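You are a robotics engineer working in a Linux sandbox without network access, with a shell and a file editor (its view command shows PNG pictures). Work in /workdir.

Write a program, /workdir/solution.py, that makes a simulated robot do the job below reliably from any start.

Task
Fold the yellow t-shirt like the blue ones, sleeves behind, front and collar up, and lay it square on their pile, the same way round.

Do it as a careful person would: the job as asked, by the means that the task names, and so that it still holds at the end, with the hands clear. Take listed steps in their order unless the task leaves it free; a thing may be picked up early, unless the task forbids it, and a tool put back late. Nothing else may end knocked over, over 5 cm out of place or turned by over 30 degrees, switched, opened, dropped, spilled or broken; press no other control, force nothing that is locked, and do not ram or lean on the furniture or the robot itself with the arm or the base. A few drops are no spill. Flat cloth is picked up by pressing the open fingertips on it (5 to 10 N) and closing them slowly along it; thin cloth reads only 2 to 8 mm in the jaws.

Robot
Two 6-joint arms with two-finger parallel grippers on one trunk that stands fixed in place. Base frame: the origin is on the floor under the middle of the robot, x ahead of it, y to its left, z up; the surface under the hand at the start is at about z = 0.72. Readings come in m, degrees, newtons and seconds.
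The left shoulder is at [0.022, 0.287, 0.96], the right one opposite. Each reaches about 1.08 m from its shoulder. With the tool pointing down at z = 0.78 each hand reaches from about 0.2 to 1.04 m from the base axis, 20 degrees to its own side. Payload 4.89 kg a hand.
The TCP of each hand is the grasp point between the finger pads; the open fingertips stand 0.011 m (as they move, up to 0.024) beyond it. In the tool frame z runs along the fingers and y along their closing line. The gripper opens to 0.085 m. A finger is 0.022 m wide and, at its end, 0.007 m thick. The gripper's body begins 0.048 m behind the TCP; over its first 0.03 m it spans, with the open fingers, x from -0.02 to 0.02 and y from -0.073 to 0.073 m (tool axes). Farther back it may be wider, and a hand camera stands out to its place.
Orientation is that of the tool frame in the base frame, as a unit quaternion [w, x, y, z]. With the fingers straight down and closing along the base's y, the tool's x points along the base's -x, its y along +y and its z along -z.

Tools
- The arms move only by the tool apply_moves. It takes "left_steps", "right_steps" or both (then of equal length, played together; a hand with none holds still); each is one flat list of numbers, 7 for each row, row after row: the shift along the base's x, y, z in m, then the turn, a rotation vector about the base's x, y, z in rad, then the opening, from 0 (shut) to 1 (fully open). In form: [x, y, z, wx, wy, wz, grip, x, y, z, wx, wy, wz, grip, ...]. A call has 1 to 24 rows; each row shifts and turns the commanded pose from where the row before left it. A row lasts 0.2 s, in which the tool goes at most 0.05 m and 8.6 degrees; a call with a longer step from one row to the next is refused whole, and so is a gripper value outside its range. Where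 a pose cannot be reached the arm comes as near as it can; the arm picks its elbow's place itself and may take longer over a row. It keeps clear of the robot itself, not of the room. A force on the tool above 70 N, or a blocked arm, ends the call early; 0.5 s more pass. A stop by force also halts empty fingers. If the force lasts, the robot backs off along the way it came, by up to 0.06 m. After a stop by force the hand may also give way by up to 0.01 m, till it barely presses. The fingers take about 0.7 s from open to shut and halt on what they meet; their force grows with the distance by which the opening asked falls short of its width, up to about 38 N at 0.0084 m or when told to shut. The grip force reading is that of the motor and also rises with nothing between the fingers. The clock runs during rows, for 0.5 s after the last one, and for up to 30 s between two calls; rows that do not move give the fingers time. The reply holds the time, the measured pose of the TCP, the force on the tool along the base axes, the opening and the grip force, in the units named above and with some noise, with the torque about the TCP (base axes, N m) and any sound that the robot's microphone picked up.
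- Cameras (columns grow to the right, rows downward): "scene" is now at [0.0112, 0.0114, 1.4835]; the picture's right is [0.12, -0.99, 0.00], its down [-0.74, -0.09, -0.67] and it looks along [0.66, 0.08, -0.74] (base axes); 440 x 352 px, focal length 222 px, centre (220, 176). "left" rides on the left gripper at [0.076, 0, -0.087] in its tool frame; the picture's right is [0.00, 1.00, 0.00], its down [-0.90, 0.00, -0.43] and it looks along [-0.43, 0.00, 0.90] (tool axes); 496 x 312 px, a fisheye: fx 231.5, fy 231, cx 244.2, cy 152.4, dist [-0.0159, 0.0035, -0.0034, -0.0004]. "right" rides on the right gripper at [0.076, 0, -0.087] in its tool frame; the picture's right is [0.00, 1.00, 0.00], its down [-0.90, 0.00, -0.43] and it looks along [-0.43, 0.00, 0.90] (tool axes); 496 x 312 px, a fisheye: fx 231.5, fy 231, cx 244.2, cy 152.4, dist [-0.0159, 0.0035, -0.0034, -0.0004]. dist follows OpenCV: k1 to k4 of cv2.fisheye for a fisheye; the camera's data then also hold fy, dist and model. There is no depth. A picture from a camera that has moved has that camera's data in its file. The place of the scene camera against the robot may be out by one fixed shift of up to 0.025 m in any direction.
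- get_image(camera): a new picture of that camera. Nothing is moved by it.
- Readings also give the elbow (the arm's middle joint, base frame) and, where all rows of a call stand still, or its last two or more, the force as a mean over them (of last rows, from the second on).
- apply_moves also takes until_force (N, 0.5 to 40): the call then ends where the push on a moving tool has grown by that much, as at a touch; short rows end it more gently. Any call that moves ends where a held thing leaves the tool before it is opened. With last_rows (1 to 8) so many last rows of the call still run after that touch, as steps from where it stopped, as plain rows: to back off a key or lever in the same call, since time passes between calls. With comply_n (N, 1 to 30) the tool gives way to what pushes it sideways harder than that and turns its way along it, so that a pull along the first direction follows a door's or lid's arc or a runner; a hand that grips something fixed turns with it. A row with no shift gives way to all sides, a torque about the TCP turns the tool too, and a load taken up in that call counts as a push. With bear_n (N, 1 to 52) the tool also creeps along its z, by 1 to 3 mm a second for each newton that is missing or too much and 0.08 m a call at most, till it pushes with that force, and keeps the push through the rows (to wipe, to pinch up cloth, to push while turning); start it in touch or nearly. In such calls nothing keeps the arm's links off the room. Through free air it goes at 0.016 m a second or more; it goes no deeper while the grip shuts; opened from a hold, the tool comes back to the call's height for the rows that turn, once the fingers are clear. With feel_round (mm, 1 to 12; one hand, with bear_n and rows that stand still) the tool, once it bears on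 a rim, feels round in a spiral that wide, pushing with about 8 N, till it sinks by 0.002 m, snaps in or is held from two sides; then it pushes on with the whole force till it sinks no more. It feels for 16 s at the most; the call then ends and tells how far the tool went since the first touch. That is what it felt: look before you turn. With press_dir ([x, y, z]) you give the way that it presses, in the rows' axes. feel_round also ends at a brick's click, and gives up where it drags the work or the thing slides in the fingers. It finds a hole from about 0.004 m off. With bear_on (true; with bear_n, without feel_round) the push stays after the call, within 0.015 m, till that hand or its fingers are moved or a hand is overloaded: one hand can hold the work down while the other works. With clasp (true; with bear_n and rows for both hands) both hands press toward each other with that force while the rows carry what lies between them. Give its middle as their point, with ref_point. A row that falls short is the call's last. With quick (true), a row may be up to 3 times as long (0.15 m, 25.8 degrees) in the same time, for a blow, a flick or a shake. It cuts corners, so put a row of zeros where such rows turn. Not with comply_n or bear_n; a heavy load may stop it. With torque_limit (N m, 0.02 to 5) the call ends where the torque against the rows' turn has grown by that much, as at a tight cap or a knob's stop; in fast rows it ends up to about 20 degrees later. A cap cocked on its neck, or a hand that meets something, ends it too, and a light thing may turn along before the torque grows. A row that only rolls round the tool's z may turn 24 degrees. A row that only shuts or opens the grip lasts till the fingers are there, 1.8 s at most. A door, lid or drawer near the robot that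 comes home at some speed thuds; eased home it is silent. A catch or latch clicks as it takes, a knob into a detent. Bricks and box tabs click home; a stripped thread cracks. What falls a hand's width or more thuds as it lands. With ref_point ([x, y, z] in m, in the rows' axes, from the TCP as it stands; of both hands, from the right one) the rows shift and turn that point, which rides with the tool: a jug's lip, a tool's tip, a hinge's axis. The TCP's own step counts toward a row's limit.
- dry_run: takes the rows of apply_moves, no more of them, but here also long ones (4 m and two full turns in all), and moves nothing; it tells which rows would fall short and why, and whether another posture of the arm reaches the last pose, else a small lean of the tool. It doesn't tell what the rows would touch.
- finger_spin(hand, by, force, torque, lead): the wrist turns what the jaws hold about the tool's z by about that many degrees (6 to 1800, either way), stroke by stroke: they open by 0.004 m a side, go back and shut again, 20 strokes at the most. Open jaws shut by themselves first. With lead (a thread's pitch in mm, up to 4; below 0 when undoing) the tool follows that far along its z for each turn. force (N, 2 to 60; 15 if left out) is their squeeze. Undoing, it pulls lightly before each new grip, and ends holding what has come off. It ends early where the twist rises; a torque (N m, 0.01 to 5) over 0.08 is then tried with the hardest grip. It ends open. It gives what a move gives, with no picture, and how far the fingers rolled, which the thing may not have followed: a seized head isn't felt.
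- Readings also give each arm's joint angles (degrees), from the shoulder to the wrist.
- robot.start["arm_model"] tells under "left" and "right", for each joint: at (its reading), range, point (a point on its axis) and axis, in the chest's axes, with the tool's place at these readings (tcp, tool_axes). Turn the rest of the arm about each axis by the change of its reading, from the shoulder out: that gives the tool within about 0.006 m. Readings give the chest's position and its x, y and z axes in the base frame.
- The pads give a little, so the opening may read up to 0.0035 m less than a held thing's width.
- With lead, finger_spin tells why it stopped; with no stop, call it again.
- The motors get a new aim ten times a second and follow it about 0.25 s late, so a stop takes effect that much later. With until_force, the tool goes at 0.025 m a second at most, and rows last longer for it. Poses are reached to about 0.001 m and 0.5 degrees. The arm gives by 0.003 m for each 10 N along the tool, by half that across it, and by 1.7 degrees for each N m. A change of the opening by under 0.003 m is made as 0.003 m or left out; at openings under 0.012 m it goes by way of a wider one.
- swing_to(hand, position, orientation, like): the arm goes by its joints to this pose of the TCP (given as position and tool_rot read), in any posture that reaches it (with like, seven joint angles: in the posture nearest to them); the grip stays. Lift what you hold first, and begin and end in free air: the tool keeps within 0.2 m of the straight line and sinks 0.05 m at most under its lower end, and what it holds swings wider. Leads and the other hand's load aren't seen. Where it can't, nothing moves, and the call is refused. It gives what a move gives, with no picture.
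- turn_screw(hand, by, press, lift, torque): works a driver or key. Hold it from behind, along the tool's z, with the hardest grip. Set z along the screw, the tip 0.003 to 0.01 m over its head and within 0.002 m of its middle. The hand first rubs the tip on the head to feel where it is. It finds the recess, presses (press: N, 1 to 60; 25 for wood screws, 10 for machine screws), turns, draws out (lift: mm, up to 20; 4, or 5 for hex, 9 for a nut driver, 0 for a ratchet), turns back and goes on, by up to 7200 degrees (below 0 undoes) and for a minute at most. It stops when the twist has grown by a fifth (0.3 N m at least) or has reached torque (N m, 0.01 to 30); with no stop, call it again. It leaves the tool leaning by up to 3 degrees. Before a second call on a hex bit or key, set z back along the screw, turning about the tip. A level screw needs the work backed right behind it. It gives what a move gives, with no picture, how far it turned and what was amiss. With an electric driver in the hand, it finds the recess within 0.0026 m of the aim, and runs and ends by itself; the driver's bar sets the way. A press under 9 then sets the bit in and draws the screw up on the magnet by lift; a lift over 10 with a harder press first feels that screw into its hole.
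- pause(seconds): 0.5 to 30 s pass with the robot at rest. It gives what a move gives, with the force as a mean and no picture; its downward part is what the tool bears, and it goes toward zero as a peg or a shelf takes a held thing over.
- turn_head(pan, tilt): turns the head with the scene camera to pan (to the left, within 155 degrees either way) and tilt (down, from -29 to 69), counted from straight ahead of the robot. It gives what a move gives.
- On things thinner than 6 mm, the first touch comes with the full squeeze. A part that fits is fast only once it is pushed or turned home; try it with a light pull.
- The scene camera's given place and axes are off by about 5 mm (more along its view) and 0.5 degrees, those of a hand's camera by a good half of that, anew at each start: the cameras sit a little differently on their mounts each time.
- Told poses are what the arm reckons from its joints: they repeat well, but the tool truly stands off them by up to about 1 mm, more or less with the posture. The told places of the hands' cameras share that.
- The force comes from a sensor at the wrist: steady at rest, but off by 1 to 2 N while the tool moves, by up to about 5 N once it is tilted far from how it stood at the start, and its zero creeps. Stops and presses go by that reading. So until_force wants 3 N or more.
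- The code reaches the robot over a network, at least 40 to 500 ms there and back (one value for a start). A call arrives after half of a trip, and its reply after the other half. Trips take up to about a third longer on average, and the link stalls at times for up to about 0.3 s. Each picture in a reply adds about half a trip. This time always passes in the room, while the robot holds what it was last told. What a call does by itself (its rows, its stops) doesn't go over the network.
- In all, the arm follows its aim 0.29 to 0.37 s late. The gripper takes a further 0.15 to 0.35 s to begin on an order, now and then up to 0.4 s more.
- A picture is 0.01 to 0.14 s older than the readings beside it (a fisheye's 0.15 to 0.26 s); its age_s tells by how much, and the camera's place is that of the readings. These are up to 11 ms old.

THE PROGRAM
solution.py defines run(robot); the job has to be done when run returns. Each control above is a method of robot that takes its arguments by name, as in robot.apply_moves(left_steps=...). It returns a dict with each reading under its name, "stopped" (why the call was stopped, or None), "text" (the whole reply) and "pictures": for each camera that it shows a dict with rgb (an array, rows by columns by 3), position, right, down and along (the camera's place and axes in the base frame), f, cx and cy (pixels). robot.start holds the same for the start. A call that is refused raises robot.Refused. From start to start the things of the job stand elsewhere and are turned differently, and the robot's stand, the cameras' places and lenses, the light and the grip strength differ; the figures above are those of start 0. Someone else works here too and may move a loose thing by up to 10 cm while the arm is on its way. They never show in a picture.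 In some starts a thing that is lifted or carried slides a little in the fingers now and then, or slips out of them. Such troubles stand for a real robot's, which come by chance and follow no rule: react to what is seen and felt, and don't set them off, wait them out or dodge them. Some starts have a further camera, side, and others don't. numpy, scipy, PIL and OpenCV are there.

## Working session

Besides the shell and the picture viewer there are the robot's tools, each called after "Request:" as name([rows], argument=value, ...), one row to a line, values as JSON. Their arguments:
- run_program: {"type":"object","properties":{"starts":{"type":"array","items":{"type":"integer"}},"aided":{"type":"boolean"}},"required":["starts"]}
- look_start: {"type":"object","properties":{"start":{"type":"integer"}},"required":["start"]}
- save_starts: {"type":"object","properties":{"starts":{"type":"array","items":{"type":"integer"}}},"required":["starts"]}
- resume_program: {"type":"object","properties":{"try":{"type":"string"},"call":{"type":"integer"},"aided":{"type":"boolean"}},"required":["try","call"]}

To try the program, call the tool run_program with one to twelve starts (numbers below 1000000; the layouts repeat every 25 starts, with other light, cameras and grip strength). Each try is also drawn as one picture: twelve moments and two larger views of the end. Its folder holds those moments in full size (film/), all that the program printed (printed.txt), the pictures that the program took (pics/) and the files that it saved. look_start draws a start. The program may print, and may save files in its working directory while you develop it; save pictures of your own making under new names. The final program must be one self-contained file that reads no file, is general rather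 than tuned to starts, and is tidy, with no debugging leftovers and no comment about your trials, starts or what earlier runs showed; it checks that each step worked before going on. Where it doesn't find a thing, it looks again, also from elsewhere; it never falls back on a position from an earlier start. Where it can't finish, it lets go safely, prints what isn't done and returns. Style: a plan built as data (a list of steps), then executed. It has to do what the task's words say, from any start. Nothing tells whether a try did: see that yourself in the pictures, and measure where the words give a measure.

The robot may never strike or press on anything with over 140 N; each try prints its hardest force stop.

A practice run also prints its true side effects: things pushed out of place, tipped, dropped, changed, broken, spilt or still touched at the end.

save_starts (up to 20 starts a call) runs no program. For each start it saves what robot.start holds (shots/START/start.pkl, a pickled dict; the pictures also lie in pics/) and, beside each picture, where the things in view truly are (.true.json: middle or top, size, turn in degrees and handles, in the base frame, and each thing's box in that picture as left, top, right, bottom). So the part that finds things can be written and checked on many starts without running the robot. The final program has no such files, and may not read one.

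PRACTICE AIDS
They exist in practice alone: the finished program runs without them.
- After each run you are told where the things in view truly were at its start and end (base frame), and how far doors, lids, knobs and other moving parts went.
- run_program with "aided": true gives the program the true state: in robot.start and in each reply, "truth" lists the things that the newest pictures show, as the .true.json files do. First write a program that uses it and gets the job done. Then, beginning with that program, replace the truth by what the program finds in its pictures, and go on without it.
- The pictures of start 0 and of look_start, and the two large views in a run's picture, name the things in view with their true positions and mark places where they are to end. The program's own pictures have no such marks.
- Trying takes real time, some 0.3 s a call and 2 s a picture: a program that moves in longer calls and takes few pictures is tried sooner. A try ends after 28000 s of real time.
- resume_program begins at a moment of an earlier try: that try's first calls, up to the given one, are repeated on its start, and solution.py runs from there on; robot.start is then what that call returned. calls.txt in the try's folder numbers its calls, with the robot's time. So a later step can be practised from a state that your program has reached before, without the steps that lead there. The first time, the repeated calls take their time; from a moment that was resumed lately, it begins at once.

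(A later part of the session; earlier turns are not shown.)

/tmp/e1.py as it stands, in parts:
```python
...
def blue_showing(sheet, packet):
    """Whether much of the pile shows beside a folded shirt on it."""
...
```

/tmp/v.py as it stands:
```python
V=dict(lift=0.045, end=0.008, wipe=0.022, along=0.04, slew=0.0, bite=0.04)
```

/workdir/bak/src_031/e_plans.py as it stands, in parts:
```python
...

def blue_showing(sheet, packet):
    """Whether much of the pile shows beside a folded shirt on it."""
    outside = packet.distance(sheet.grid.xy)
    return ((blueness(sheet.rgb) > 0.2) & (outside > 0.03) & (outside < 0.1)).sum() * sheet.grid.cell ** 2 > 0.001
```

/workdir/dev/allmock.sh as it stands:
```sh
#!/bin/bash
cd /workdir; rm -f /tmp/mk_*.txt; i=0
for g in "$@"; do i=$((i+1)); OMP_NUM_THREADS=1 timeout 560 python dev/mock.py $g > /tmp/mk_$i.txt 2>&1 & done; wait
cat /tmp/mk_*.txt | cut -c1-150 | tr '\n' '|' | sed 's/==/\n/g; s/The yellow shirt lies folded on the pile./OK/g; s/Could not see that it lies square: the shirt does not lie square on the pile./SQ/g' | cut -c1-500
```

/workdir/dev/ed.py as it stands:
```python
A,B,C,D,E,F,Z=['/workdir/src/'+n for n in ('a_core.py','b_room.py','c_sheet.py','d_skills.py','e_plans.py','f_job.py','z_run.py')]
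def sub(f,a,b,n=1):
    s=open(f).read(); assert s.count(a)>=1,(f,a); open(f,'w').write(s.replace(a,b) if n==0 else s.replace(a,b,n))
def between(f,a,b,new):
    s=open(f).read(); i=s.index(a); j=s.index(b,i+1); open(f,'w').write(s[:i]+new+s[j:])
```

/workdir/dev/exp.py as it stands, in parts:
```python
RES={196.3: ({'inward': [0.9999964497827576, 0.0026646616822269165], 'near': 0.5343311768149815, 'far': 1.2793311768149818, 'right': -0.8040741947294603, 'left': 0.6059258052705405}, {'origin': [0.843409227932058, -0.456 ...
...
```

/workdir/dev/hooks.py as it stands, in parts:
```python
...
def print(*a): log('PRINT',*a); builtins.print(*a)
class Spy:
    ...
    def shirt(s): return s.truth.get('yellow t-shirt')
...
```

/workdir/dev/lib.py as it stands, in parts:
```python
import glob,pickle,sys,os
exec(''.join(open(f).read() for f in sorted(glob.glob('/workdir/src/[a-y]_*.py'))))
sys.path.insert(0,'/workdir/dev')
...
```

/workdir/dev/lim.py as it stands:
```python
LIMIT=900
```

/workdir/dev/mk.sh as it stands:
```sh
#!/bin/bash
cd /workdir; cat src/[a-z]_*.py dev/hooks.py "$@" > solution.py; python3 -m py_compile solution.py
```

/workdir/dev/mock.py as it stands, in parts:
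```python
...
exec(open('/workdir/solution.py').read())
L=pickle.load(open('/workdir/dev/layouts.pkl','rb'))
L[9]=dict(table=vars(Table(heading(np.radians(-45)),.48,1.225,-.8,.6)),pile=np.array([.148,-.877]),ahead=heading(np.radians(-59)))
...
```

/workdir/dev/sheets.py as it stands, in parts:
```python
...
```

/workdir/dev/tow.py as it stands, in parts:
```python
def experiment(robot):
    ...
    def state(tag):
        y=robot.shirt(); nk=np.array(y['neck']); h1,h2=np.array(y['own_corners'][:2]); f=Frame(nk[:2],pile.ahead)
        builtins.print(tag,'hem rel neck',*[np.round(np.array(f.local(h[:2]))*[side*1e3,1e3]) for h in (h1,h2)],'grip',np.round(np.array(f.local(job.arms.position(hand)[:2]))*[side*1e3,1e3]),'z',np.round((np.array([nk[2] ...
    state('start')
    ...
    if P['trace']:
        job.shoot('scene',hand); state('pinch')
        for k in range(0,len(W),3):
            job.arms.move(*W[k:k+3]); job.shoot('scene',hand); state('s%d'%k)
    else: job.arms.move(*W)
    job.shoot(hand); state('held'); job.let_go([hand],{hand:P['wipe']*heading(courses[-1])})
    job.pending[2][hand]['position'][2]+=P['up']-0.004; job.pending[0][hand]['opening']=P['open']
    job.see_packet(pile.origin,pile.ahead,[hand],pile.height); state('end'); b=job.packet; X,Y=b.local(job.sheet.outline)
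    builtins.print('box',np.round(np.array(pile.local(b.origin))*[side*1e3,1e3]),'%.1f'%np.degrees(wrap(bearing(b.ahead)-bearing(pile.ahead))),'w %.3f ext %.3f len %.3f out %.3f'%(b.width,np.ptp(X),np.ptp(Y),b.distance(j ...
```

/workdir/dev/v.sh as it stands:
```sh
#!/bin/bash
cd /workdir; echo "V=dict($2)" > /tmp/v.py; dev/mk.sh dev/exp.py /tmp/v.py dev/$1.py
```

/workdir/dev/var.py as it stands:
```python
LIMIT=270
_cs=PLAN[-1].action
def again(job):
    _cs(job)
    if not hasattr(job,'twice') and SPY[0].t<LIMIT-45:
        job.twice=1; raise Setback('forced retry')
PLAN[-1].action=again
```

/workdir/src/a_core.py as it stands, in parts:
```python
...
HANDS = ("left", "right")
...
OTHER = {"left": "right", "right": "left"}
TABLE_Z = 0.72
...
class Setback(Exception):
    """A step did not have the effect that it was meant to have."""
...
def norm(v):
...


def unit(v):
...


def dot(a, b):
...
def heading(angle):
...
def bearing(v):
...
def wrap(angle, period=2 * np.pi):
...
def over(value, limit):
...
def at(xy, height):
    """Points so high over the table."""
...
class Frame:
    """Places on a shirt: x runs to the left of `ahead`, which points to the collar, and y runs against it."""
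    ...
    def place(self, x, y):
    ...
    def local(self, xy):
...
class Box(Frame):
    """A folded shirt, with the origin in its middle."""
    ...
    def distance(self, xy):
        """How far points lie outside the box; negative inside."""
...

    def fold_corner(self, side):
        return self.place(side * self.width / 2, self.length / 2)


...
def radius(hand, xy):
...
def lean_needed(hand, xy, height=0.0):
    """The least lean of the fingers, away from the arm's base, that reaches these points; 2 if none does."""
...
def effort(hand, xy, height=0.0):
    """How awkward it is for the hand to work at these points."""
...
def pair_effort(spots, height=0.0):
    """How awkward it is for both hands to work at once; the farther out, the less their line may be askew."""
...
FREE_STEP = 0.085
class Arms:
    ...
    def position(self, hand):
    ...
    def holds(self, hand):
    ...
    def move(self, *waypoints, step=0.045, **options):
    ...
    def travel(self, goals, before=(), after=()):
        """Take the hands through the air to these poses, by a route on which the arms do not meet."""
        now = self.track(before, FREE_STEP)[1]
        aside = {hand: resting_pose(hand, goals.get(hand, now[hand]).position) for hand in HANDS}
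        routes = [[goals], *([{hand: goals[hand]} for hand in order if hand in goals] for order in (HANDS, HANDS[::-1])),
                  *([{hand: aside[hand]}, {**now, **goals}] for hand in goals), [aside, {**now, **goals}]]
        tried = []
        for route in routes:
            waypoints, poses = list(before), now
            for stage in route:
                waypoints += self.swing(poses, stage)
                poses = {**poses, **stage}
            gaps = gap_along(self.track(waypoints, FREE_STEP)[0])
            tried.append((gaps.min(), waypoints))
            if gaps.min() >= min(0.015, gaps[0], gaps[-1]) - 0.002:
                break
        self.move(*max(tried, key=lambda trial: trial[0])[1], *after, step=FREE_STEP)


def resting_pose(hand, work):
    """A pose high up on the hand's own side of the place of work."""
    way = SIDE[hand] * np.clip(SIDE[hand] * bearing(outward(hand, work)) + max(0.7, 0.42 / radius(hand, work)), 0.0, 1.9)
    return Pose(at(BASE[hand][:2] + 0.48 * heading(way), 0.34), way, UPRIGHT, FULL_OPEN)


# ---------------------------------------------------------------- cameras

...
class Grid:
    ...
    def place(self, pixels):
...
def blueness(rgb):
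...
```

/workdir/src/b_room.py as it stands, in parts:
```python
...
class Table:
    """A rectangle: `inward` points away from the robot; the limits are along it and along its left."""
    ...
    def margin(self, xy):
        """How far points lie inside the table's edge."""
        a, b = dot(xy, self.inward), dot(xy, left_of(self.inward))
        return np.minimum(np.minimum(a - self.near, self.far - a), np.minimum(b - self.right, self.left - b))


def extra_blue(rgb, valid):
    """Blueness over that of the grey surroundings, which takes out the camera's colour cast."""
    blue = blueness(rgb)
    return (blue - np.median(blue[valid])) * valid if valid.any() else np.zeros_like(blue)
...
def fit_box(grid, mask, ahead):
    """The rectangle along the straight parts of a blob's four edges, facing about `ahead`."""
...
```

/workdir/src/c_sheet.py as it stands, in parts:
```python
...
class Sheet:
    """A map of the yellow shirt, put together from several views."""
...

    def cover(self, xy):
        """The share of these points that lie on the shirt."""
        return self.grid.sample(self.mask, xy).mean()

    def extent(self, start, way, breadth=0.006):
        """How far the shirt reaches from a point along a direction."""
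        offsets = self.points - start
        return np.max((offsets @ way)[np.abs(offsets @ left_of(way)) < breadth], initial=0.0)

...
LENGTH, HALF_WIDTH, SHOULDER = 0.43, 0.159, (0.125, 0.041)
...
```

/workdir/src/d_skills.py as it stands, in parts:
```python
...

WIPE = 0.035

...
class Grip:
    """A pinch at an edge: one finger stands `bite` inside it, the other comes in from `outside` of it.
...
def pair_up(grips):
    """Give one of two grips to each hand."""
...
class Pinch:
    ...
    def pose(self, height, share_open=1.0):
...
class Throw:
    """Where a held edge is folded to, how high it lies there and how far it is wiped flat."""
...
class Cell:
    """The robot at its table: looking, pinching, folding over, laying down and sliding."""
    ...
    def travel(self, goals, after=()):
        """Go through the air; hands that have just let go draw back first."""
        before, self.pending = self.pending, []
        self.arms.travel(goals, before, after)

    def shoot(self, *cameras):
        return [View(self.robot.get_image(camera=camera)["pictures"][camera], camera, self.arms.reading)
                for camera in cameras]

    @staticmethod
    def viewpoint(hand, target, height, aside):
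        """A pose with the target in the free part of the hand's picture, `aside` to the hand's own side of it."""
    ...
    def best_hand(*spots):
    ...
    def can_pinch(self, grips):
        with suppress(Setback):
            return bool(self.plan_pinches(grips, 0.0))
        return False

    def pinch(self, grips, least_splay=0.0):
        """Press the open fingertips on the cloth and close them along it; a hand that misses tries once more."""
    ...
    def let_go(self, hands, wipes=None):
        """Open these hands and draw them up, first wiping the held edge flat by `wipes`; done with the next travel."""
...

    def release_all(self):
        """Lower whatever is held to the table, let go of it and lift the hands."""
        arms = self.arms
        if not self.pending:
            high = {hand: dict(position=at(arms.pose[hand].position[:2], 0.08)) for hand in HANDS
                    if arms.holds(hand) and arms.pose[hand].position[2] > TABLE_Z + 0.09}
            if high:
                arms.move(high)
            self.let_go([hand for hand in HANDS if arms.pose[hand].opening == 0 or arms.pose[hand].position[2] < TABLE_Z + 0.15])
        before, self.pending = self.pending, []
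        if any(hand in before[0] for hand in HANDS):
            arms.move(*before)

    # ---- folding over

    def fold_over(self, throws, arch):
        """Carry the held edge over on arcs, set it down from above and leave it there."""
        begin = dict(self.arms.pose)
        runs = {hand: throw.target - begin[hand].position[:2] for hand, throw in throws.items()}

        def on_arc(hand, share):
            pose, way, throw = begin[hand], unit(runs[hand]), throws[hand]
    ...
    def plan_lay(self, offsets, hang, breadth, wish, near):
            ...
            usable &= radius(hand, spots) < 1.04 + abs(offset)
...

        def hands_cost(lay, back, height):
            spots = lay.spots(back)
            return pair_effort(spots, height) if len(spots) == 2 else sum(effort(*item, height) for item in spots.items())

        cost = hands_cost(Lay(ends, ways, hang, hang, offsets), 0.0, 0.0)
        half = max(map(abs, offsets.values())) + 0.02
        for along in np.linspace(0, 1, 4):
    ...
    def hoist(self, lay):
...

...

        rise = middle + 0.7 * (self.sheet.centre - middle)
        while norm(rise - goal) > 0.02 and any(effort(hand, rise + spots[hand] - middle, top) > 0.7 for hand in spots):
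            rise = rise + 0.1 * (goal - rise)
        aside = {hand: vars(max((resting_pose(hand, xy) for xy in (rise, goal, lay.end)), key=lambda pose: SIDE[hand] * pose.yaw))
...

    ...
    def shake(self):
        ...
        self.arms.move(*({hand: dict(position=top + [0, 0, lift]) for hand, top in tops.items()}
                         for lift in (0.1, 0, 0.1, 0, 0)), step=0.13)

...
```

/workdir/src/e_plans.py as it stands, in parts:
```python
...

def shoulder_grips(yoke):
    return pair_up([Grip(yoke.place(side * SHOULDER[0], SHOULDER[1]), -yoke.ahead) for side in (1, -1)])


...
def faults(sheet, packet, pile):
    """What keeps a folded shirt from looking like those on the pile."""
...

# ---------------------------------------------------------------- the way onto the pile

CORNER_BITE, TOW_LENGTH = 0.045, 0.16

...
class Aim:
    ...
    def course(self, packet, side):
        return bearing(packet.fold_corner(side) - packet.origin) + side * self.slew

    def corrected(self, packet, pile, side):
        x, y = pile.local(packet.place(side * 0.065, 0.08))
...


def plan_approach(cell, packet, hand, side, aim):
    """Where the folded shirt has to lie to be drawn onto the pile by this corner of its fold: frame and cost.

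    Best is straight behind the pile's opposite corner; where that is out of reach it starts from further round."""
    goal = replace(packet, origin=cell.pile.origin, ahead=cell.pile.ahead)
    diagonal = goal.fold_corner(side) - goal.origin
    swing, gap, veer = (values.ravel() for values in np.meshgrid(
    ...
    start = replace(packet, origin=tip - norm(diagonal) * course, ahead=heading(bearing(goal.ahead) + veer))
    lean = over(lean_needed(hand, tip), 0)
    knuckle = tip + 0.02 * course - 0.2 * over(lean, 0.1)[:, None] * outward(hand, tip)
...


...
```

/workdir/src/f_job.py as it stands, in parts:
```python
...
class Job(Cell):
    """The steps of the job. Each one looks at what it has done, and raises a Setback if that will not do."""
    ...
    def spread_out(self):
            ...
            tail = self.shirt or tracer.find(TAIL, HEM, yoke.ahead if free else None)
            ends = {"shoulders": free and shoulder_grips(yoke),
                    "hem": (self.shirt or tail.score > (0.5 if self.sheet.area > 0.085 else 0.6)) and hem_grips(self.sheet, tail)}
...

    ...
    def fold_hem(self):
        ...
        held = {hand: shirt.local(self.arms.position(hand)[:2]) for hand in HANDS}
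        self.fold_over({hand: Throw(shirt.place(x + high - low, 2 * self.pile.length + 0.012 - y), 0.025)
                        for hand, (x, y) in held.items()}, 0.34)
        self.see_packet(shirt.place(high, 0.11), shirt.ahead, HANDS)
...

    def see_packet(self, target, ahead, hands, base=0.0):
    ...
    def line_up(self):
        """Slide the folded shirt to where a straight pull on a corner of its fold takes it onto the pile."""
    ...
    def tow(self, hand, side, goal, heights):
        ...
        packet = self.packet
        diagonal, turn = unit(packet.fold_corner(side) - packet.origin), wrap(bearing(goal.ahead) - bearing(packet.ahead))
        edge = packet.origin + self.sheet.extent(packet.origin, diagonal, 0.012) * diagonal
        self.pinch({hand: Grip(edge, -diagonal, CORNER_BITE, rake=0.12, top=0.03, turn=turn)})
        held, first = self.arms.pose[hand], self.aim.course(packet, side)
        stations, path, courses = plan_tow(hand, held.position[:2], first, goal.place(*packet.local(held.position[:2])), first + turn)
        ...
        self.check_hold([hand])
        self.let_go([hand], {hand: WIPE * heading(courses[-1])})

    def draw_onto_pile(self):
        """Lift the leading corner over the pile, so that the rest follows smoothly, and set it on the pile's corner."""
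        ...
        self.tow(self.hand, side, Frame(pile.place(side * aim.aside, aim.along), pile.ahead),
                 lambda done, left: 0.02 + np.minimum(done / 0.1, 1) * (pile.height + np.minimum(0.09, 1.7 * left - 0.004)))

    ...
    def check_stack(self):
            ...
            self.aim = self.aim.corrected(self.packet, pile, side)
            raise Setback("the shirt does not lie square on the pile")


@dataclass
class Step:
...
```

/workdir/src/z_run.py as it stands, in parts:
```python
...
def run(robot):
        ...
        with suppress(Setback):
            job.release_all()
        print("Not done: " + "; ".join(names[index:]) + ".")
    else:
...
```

```bash
cd /workdir; cp -r src bak/src_036; cat > /tmp/e.py <<'E'
exec(open('/workdir/dev/ed.py').read())
# --- tow
sub(A,'''    def fold_corner(self, side):
        return self.place(side * self.width / 2, self.length / 2)
''','''    def tow_point(self, side):
        """A point of the fold, near one of its corners."""
        return self.place(side * (self.width / 2 - 0.04), self.length / 2)
''')
between(E,'CORNER_BITE, TOW_LENGTH','    def corrected','''TOW_LENGTH = 0.16


@dataclass
class Aim:
    """A towed shirt falls short `aside` and `along`, and trails turned by `slew` from the line through its middle."""
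    aside: float = 0.005
    along: float = 0.012
    slew: float = 0.06

    def course(self, packet, side):
        return bearing(packet.tow_point(side) - packet.origin) + side * self.slew

''')
between(E,'    diagonal = goal.fold_corner(side) - goal.origin','    lean = over(lean_needed(hand, tip), 0)','''    lead = goal.tow_point(side) - goal.origin
    swing, gap, veer = (values.ravel() for values in np.meshgrid(
        np.radians(np.arange(-100, 101, 5)), np.arange(0.05, 0.22, 0.015), np.radians(np.arange(-60, 61, 5))))
    tip = goal.origin - lead - gap[:, None] * heading(bearing(lead) + swing)
    course = heading(bearing(lead) + veer)
    start = replace(packet, origin=tip - norm(lead) * course, ahead=heading(bearing(goal.ahead) + veer))
''')
sub(E,'goal.fold_corner(side)','goal.tow_point(side)')
sub(E,'packet.fold_corner(side)','packet.tow_point(side)')
sub(E,"Best is straight behind the pile's opposite corner;","Best is straight behind the pile;")
between(F,'        diagonal, turn = unit(packet.fold_corner','        held, first =','''        lead, turn = unit(packet.tow_point(side) - packet.origin), wrap(bearing(goal.ahead) - bearing(packet.ahead))
        edge = packet.origin + self.sheet.extent(packet.origin, lead, 0.012) * lead
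        self.pinch({hand: Grip(edge, -lead, 0.04, rake=0.12, top=0.03, turn=turn)})
''')
sub(F,'{hand: WIPE * heading(courses[-1])}','{hand: 0.022 * heading(courses[-1])}')
sub(F,'np.minimum(0.09, 1.7 * left - 0.004)','np.minimum(0.045, 1.7 * left + 0.004)')
# --- shelf
sub(B,'''        return np.minimum(np.minimum(a - self.near, self.far - a), np.minimum(b - self.right, self.left - b))
''','''        return np.minimum(np.minimum(a - self.near, self.far - a), np.minimum(b - self.right, self.left - b))

    def headroom(self, xy):
        """How high a hand may go; over the back of the table it stays low, to keep the wrist under any wall shelf."""
        return np.interp(dot(xy, self.inward) - self.near, [0.37, 0.41], [0.7, 0.38])
''')
between(D,'''        def hands_cost(lay, back, height):''','''        cost = hands_cost(''','''        def hands_cost(lay, back, height):
            spots = lay.spots(back)
            cost = pair_effort(spots, height) if len(spots) == 2 else sum(effort(*item, height) for item in spots.items())
            return cost + 1000 * sum(over(height + SHAKE, self.table.headroom(xy)) for xy in spots.values())

''')
sub(D,'WIPE = 0.035','WIPE, SHAKE = 0.035, 0.1')
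sub(D,'for lift in (0.1, 0, 0.1, 0, 0)','for lift in (SHAKE, 0, SHAKE, 0, 0)')
sub(D,'''        rise = middle + 0.7 * (self.sheet.centre - middle)
        while norm(rise - goal) > 0.02 and any(effort(hand, rise + spots[hand] - middle, top) > 0.7 for hand in spots):
''','''        def cramped(hand, xy):
            return effort(hand, xy, top) > 0.7 or self.table.headroom(xy) < top

        rise = middle + 0.7 * (self.sheet.centre - middle)
        while norm(rise - goal) > 0.02 and any(cramped(hand, rise + spots[hand] - middle) for hand in spots):
''')
# --- arms in each other's way
sub(A,'''        self.move(*max(tried, key=lambda trial: trial[0])[1], *after, step=FREE_STEP)
''','''        self.move(*max(tried, key=lambda trial: trial[0])[1], *after, step=FREE_STEP)

    def part(self):
        """Take the open hands up and aside in turn, so that an arm which is shut in by the other gets free."""
        for hand in (*HANDS, HANDS[0]):
            if self.pose[hand].opening > 0:
                with suppress(Setback):
                    goal = resting_pose(hand, self.pose[OTHER[hand]].position)
                    self.move(*self.swing(self.pose, {hand: goal}), step=FREE_STEP)
''')
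sub(D,'''        self.arms.travel(goals, before, after)
''','''        try:
            self.arms.travel(goals, before, after)
        except Setback:
            if self.arms.reading["stopped"]:
                raise
            self.arms.part()
            self.arms.travel(goals, after=after)
''')
between(D,'    def release_all(self):','    # ---- folding over','''    def release_all(self):
        """Lower whatever is held to the table, let go of it and take the hands away."""
        arms = self.arms
        if not self.pending:
            for hand in HANDS:
                if arms.holds(hand) and arms.pose[hand].position[2] > TABLE_Z + 0.09:
                    self.pending = [{**(self.pending or [{}])[0], hand: dict(position=at(arms.pose[hand].position[:2], 0.08))}]
        arms.part()

''')
open(D,'w').write(open(D).read())
between(D,'    def release_all(self):','    # ---- folding over','''    def release_all(self):
        """Lower whatever is held to the table, let go of it and lift the hands."""
        arms = self.arms
        if not self.pending:
            high = {hand: dict(position=at(arms.pose[hand].position[:2], 0.08)) for hand in HANDS
                    if arms.holds(hand) and arms.pose[hand].position[2] > TABLE_Z + 0.09}
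            if high:
                with suppress(Setback):
                    arms.move(high)
            self.let_go([hand for hand in HANDS if arms.pose[hand].opening == 0 or arms.pose[hand].position[2] < TABLE_Z + 0.15])
        before, self.pending = self.pending, []
        if before[0]:
            try:
                arms.move(*before)
            except Setback:
                arms.part()

''')
sub(Z,'''        with suppress(Setback):
            job.release_all()
''','''        job.release_all()
''')
# --- hem fold
sub(F,'''        self.fold_over({hand: Throw(shirt.place(x + high - low, 2 * self.pile.length + 0.012 - y), 0.025)
''','''        lag = 0.015 * (1 + shirt.ahead @ unit(shirt.origin))  # an edge that is carried away from the robot falls shorter
        self.fold_over({hand: Throw(shirt.place(x + high - low, 2 * self.pile.length + 0.009 - lag - y), 0.025)
''')
# --- a hem corner on a shoulder
sub(E,'''def shoulder_grips(yoke):
    return pair_up([Grip(yoke.place(side * SHOULDER[0], SHOULDER[1]), -yoke.ahead) for side in (1, -1)])
''','''def shoulder_grips(yoke, by_collar):
    """Grips on the shoulders' tips; or nearer the collar, clear of a corner of the hem that lies on a shoulder."""
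    x, y = (0.082, 0.019) if by_collar else SHOULDER
    return pair_up([Grip(yoke.place(side * x, y), -yoke.ahead, 0.024 if by_collar else 0.03) for side in (1, -1)])
''')
sub(F,'''free and shoulder_grips(yoke),''','''free and shoulder_grips(yoke, "shoulders" in holds and self.sheet.area < 0.1),''')
sub(F,'''"shoulders" in holds and self.sheet.area < 0.1''','''"shoulders" in holds and self.sheet.area < 0.09''')
# --- a pile that was moved
sub(E,'''# ---------------------------------------------------------------- the way onto the pile
''','''def blue_showing(sheet, packet):
    """Whether much of the pile shows beside a folded shirt on it."""
    outside = packet.distance(sheet.grid.xy)
    return ((blueness(sheet.rgb) > 0.2) & (outside > 0.03) & (outside < 0.1)).sum() * sheet.grid.cell ** 2 > 0.001


# ---------------------------------------------------------------- the way onto the pile
''')
sub(F,'''            raise Setback("the shirt does not lie square on the pile")
''','''            raise Setback("the shirt does not lie square on the pile")
        if blue_showing(self.sheet, self.packet):
            raise Setback("the pile has been moved")
''')
between(C,'    def cover(self, xy):','    def extent(','')
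E
python /tmp/e.py; grep -n "fold_corner\|CORNER_BITE\|\.cover" src/*.py dev/hooks.py dev/mock.py; cat dev/t_final.py
```

```text
exec(open('/workdir/dev/lib.py').read())
for f in sys.argv[1:]:
    d=load(f); t=d['truth']; top=max((v for k,v in t.items() if k.startswith('pile')),key=lambda v:v['centre'][2]); P=Frame(np.array(top['centre'][:2]),heading(np.radians(top['yaw']+90)))
    m=Box(**d['pile']); sh=Sheet(d['views'],d['centre'],d['table'],d['level']); b=fit_box(sh.grid,sh.mask,m.ahead); y=d['shirt']
    L=lambda p:np.round(np.array(P.local(np.array(p[:2])))*1000).astype(int); x,yy=P.local(sh.outline)
    print(short(f)[:9],'pile',L(m.origin),'%.1f'%np.degrees(wrap(bearing(m.ahead)-bearing(P.ahead))),'%.3f %.3f h%.3f'%(m.width,m.length,m.height),'| box',L(b.origin),'%.1f'%np.degrees(wrap(bearing(b.ahead)-bearing(P.ahead))),'%.3f %.3f'%(b.width,b.length),'ext x',np.round([x.min()*1e3,x.max()*1e3]),'y',np.round([yy.min()*1e3,yy.max()*1e3]),'| true mid',L(y['centre']),'neck',L(y['neck']),'hem',*[(*L(c),round(c[2]*1e3-762)) for c in y['own_corners'][:2]],'top',round(y['top_z']*1e3-762))Traceback (most recent call last):
  File "/tmp/e.py", line 95, in <module>
    between(D,'    def release_all(self):','    # ---- folding over','''    def release_all(self):
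    ~~~~~~~^^^^^^^^^^^^^^^^^^^^^^^^^^^^^^^^^^^^^^^^^^^^^^^^^^^^^^^^^^^^^^^^^^^^^^^^^^^^^^^^^^^^^^^
            """Lower whatever is held to the table, let go of it and lift the hands."""
            ^^^^^^^^^^^^^^^^^^^^^^^^^^^^^^^^^^^^^^^^^^^^^^^^^^^^^^^^^^^^^^^^^^^^^^^^^^^
    ...<14 lines>...
    
    
    ''')
    ^^^^
  File "<string>", line 5, in between
ValueError: substring not found
```

```bash
cd /workdir; cp bak/src_036/*.py src/; python - <<'E'
s=open('/tmp/e.py').read()
i=s.index("between(D,'    def release_all(self):'"); j=s.index("open(D,'w').write(open(D).read())\n")+len("open(D,'w').write(open(D).read())\n")
open('/tmp/e.py','w').write(s[:i]+s[j:])
E
python /tmp/e.py; grep -n "fold_corner\|CORNER_BITE\|\.cover" src/*.py dev/hooks.py dev/mock.py; wc -l src/*.py; dev/mk.sh dev/lim.py; dev/allmock.sh "0 3 7 9" "11 16 22 12"
```

```text
  551 src/a_core.py
  163 src/b_room.py
  150 src/c_sheet.py
  396 src/d_skills.py
  193 src/e_plans.py
  353 src/f_job.py
   22 src/z_run.py
 1828 total

 start 0|SQ|OK|t 247 calls 113|cpu 13|
 start 3|SQ|OK|t 261 calls 121|cpu 17|
 start 7|SQ|OK|t 253 calls 117|cpu 15|
 start 9|SQ|  NEAR 229.69999999999752 right [ 0.137 -0.742  0.797]|  NEAR 229.8999999999975 right [ 0.144 -0.732  0.797]|  NEAR 230.0999999999975 right [ 0.151 -0.722  0.797]|  NEAR 230.29999999999748 right [ 0.159 -0.712  0.797]|  NEAR 230.49999999999747 right [ 0.167 -0.703  0.797]|  NEAR 230.69999999999746 right [ 0.184 -0.686  0.797]|  NEAR 230.89999999999745 right [ 0.203 -0.671  0.797]|  NEAR 231.09999999999744 right [ 0.224 -0.658  0.795]|  NEAR 231.29999999999742 right [ 0.245 -0.647  0.
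 start 11|SQ|OK|t 264 calls 121|cpu 13|
 start 16|  NEAR 214.39999999999776 right [ 0.065 -0.75   0.79 ]|  NEAR 214.59999999999775 right [ 0.063 -0.747  0.826]|  NEAR 214.79999999999774 right [ 0.061 -0.744  0.861]|SQ|  NEAR 225.8999999999973 right [ 0.129 -0.714  0.856]|  NEAR 226.0999999999973 right [ 0.129 -0.714  0.856]|  NEAR 226.29999999999728 right [ 0.129 -0.714  0.826]|  NEAR 226.49999999999727 right [ 0.129 -0.714  0.796]|  NEAR 227.39999999999725 right [ 0.129 -0.714  0.777]|  NEAR 228.19999999999726 right [ 0.129 -0.714  0
 start 22|SQ|OK|t 266 calls 121|cpu 16|
 start 12|Could not spread the shirt out: the shirt would not lie flat.|  NEAR 514.2999999999898 left [0.375 0.346 0.8  ]|  NEAR 514.4999999999899 left [0.375 0.346 0.8  ]|  NEAR 514.6999999999899 left [0.375 0.346 0.77 ]|  NEAR 514.89999999999 left [0.375 0.346 0.74 ]|  NEAR 515.7999999999901 left [0.375 0.346 0.727]|  NEAR 516.59999999999 left [0.375 0.346 0.715]|  NEAR 518.09999999999 left [0.379 0.349 0.714]|Could not spread the shirt out: the shirt would not lie flat.|time limit|t 902 calls
```

```bash
cd /workdir; cat > dev/t_appr.py <<'E'
import sys,glob
SRC=sys.argv[1]
exec(''.join(open(f).read() for f in sorted(glob.glob(SRC+'/[a-y]_*.py'))))
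import pickle
np.set_printoptions(precision=3, suppress=True, linewidth=200)
src=open('/workdir/dev/mock.py').read(); exec(src[src.index('L=pickle'):src.index('HALF=')])
for n in sorted(L):
    d=L[n]; c=Cell.__new__(Cell); c.table=Table(**d['table']); c.pile=Box(d['pile'],d['ahead'],.189,.229,.042); hand=c.best_hand(c.pile.origin); out=[]
    for side in (1,-1):
        st,cost=plan_approach(c,Box(d['pile'],d['ahead'],.183,.229),hand,side,Aim()); tp=(getattr(st,'tow_point',None) or st.fold_corner)(side)
        out.append((cost,'s%2d c%.2f tip%s veer%4.0f r%.2f mid r%.2f'%(side,cost,np.array(c.pile.local(tp))*[side,1],side*np.degrees(wrap(bearing(st.ahead)-bearing(d['ahead']))),radius(hand,tp),radius(hand,st.origin))))
    print(n,hand[0],d['pile'],'%4.0f'%np.degrees(bearing(d['ahead'])),min(out)[1],'|',max(out)[1][:10])
E
python dev/t_appr.py bak/src_036; echo; python dev/t_appr.py src
```

```text
0 r [ 0.777 -0.357]  -21 s 1 c0.10 tip[-0.073 -0.161] veer   0 r0.84 mid r0.93 | s-1 c0.38 
1 r [ 0.639 -0.362]  -25 s-1 c0.10 tip[-0.073 -0.161] veer  -0 r0.76 mid r0.90 | s 1 c0.21 
2 r [ 0.597 -0.465]  -15 s 1 c0.10 tip[-0.073 -0.161] veer   0 r0.69 mid r0.81 | s-1 c0.10 
3 r [ 0.873 -0.352]   31 s-1 c0.44 tip[-0.137 -0.094] veer  -0 r0.86 mid r0.95 | s 1 c1.37 
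4 r [ 0.691 -0.478]    2 s 1 c0.10 tip[-0.073 -0.161] veer   0 r0.80 mid r0.94 | s-1 c0.10 
5 r [ 0.783 -0.517]   26 s-1 c0.10 tip[-0.073 -0.161] veer  -0 r0.84 mid r0.91 | s 1 c0.41 
6 r [ 0.752 -0.49 ]  -18 s 1 c0.11 tip[-0.073 -0.161] veer   0 r0.84 mid r0.96 | s-1 c0.25 
7 l [0.9   0.139]   60 s-1 c0.10 tip[-0.073 -0.161] veer  -0 r0.86 mid r0.84 | s 1 c0.95 
8 r [ 0.79  -0.296]   26 s-1 c0.23 tip[-0.069 -0.159] veer  -5 r0.88 mid r0.98 | s 1 c0.48 
9 r [ 0.148 -0.877]  -59 s-1 c0.10 tip[-0.073 -0.161] veer  -0 r0.60 mid r0.71 | s 1 c0.23 
10 l [0.878 0.107]   41 s-1 c0.11 tip[-0.09  -0.164] veer  -0 r0.89 mid r0.91 | s 1 c2.25 
11 r [ 0.875 -0.227]   24 s-1 c0.77 tip[-0.139 -0.07 ] veer  -5 r0.89 mid r1.00 | s 1 c1.26 
12 l [0.756 0.297]   29 s-1 c0.10 tip[-0.073 -0.161] veer  -0 r0.80 mid r0.87 | s 1 c0.33 
13 r [ 0.716 -0.639]   30 s-1 c0.10 tip[-0.073 -0.161] veer  -0 r0.76 mid r0.81 | s 1 c0.21 
14 r [ 0.735 -0.449]   22 s-1 c0.10 tip[-0.073 -0.161] veer  -0 r0.80 mid r0.90 | s 1 c0.20 
15 r [ 0.671 -0.567]   10 s 1 c0.10 tip[-0.073 -0.161] veer   0 r0.81 mid r0.95 | s-1 c0.10 
16 r [ 0.142 -0.838]  -75 s-1 c0.10 tip[-0.073 -0.161] veer  -0 r0.59 mid r0.71 | s 1 c0.63 
17 r [ 0.831 -0.511]   15 s-1 c0.33 tip[-0.069 -0.159] veer  -5 r0.91 mid r0.99 | s 1 c0.86 
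18 r [ 0.717 -0.538]   15 s-1 c0.10 tip[-0.073 -0.161] veer  -0 r0.79 mid r0.89 | s 1 c0.17 
19 r [ 0.704 -0.576]  -24 s-1 c0.12 tip[-0.073 -0.161] veer  -0 r0.84 mid r0.97 | s 1 c0.16 
20 r [ 0.793 -0.619]  -13 s-1 c0.51 tip[-0.069 -0.159] veer  -5 r0.92 mid r1.03 | s 1 c0.59 
21 r [ 0.799 -0.661]  -23 s-1 c0.67 tip[-0.137 -0.094] veer  -0 r0.89 mid r1.03 | s 1 c1.38 
22 r [ 0.842 -0.456]   12 s-1 c0.47 tip[-0.137 -0.094] veer  -0 r0.85 mid r0.97 | s 1 c0.83 
23 r [ 0.742 -0.585]   25 s-1 c0.10 tip[-0.073 -0.161] veer  -0 r0.80 mid r0.87 | s 1 c0.29 
24 r [ 0.727 -0.465]   16 s-1 c0.10 tip[-0.073 -0.161] veer  -0 r0.80 mid r0.91 | s 1 c0.17 

0 r [ 0.777 -0.357]  -21 s 1 c0.13 tip[-0.064 -0.163] veer   0 r0.85 mid r0.95 | s-1 c0.35 
1 r [ 0.639 -0.362]  -25 s 1 c0.10 tip[-0.055 -0.164] veer   0 r0.71 mid r0.80 | s-1 c0.10 
2 r [ 0.597 -0.465]  -15 s 1 c0.10 tip[-0.055 -0.164] veer   0 r0.70 mid r0.81 | s-1 c0.10 
3 r [ 0.873 -0.352]   31 s-1 c0.76 tip[-0.143 -0.14 ] veer  -5 r0.90 mid r0.99 | s 1 c1.76 
4 r [ 0.691 -0.478]    2 s 1 c0.10 tip[-0.055 -0.164] veer   0 r0.80 mid r0.93 | s-1 c0.10 
5 r [ 0.783 -0.517]   26 s-1 c0.10 tip[-0.06  -0.164] veer  -0 r0.84 mid r0.93 | s 1 c0.37 
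6 r [ 0.752 -0.49 ]  -18 s 1 c0.16 tip[-0.064 -0.163] veer   0 r0.85 mid r0.96 | s-1 c0.26 
7 l [0.9   0.139]   60 s-1 c0.10 tip[-0.055 -0.164] veer  -0 r0.88 mid r0.89 | s 1 c0.71 
8 r [ 0.79  -0.296]   26 s-1 c0.30 tip[-0.064 -0.163] veer  -0 r0.89 mid r0.99 | s 1 c0.47 
9 r [ 0.148 -0.877]  -59 s-1 c0.10 tip[-0.055 -0.164] veer  -0 r0.61 mid r0.72 | s 1 c0.10 
10 l [0.878 0.107]   41 s-1 c0.22 tip[-0.093 -0.165] veer  -5 r0.89 mid r0.92 | s 1 c1.14 
11 r [ 0.875 -0.227]   24 s-1 c1.20 tip[-0.161 -0.053] veer  -0 r0.88 mid r0.99 | s 1 c1.63 
12 l [0.756 0.297]   29 s-1 c0.10 tip[-0.055 -0.164] veer  -0 r0.81 mid r0.89 | s 1 c0.25 
13 r [ 0.716 -0.639]   30 s-1 c0.10 tip[-0.055 -0.164] veer  -0 r0.78 mid r0.84 | s 1 c0.14 
14 r [ 0.735 -0.449]   22 s-1 c0.10 tip[-0.055 -0.164] veer  -0 r0.81 mid r0.91 | s 1 c0.18 
15 r [ 0.671 -0.567]   10 s 1 c0.10 tip[-0.055 -0.164] veer   0 r0.80 mid r0.93 | s-1 c0.10 
16 r [ 0.142 -0.838]  -75 s-1 c0.10 tip[-0.055 -0.164] veer  -0 r0.59 mid r0.71 | s 1 c0.25 
17 r [ 0.831 -0.511]   15 s-1 c0.42 tip[-0.068 -0.162] veer  -5 r0.91 mid r1.00 | s 1 c0.89 
18 r [ 0.717 -0.538]   15 s-1 c0.10 tip[-0.055 -0.164] veer  -0 r0.80 mid r0.90 | s 1 c0.15 
19 r [ 0.704 -0.576]  -24 s 1 c0.10 tip[-0.055 -0.164] veer   0 r0.82 mid r0.93 | s-1 c0.13 
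20 r [ 0.793 -0.619]  -13 s-1 c0.58 tip[-0.038 -0.163] veer  -5 r0.92 mid r1.03 | s 1 c0.62 
21 r [ 0.799 -0.661]  -23 s 1 c1.12 tip[-0.022 -0.155] veer   5 r0.93 mid r1.05 | s-1 c1.14 
22 r [ 0.842 -0.456]   12 s-1 c0.64 tip[-0.068 -0.162] veer  -5 r0.93 mid r1.03 | s 1 c1.24 
23 r [ 0.742 -0.585]   25 s-1 c0.10 tip[-0.055 -0.164] veer  -0 r0.81 mid r0.89 | s 1 c0.24 
24 r [ 0.727 -0.465]   16 s-1 c0.10 tip[-0.055 -0.164] veer  -0 r0.81 mid r0.92 | s 1 c0.16 
```

```bash
cd /workdir; cat > dev/tow2.py <<'E'
def experiment(robot):
    t,p,c,state=RES[min(RES,key=lambda k:abs(k-robot.start['t']))]; A=lambda v:{k:np.array(x) if isinstance(x,list) else x for k,x in v.items()}
    job=Job(robot); job.table=Table(**A(t)); job.pile=pile=Box(**A(p)); hand=job.hand=state['hand']; builtins.print(V)
    job.sheet=Sheet(job.shoot(hand),np.array(c),job.table,0.008); b=fit_box(job.sheet.grid,job.sheet.mask,pile.ahead); y=b.local(job.sheet.outline)[1]; job.packet=replace(b,origin=b.place(0,(y.min()+y.max())/2),length=np.ptp(y))
    if 'inset' in V: Box.tow_point=lambda s,side:s.place(side*(s.width/2-V['inset']),s.length/2)
    if 'slew' in V: job.aim.slew=V['slew']
    job.check_pile=lambda:None
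    job.line_up(); side=job.lead_side; builtins.print('side',side,'tip',np.array(pile.local(job.packet.tow_point(side)))*[side,1],np.degrees(wrap(bearing(job.packet.ahead)-bearing(pile.ahead))))
    def state(tag):
        y=robot.shirt(); nk=np.array(y['neck']); h1,h2=np.array(y['own_corners'][:2]); f=Frame(nk[:2],pile.ahead)
        builtins.print(tag,'hem rel neck',*[np.round(np.array(f.local(h[:2]))*[side*1e3,1e3]) for h in (h1,h2)])
    state('start'); job.draw_onto_pile()
    job.see_packet(pile.origin,pile.ahead,[hand],pile.height); state('end'); b=job.packet; X,Y=b.local(job.sheet.outline)
    builtins.print('box',np.round(np.array(pile.local(b.origin))*[side*1e3,1e3]),'%.1f'%np.degrees(wrap(bearing(b.ahead)-bearing(pile.ahead))),'w %.3f ext %.3f len %.3f out %.3f'%(b.width,np.ptp(X),np.ptp(Y),b.distance(job.sheet.outline).max()),faults(job.sheet,b,pile),blue_showing(job.sheet,b))
E
dev/v.sh tow2 ""
```

```text
(no output)
```

Request:
resume_program(try="028_start22", call=79, aided=true)

```text
start 22: the program ran to its end; ended at 228 s after 13 calls; force stops 0; side effects: none; picture: runs/037_start22/film.png
truly, at the start (base frame, m): yellow t-shirt middle [0.714, -0.09, 0.745], its own corners (two of the hem, then the upper outer ends) [[0.649, -0.072, 0.722], [0.705, -0.114, 0.747], [0.715, -0.007, 0.721], [0.671, -0.158, 0.721]], the middle of its top edge [0.802, -0.041, 0.721], 21% lying open; folded blue t-shirt middle [0.842, -0.456, 0.751], turned -78.0 degrees; folded blue t-shirt middle [0.841, -0.447, 0.73], turned -80.0 degrees
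truly, at the end (base frame, m): yellow t-shirt middle [0.831, -0.454, 0.774], its own corners (two of the hem, then the upper outer ends) [[0.927, -0.386, 0.763], [0.933, -0.469, 0.769], [0.849, -0.412, 0.773], [0.878, -0.494, 0.77]], the middle of its top edge [0.943, -0.426, 0.765], 27% lying open; folded blue t-shirt middle [0.842, -0.456, 0.751], turned -78.0 degrees; folded blue t-shirt middle [0.841, -0.447, 0.73], turned -80.0 degrees
{}
side -1 tip [-0.089 -0.159] 7.1058458876076225
start hem rel neck [-31.  22.] [58. 28.]
end hem rel neck [-42.   7.] [40. 19.]
box [-2. -3.] 2.6 w 0.188 ext 0.192 len 0.233 out 0.003 [] False
t 228 calls 13
```

```bash
cd /workdir; H=100 python dev/sheets.py 2 500 runs/037_start22/v*.pkl; echo "LIMIT=330" > dev/var.py; dev/mk.sh dev/var.py
```

```text
(no output)
```

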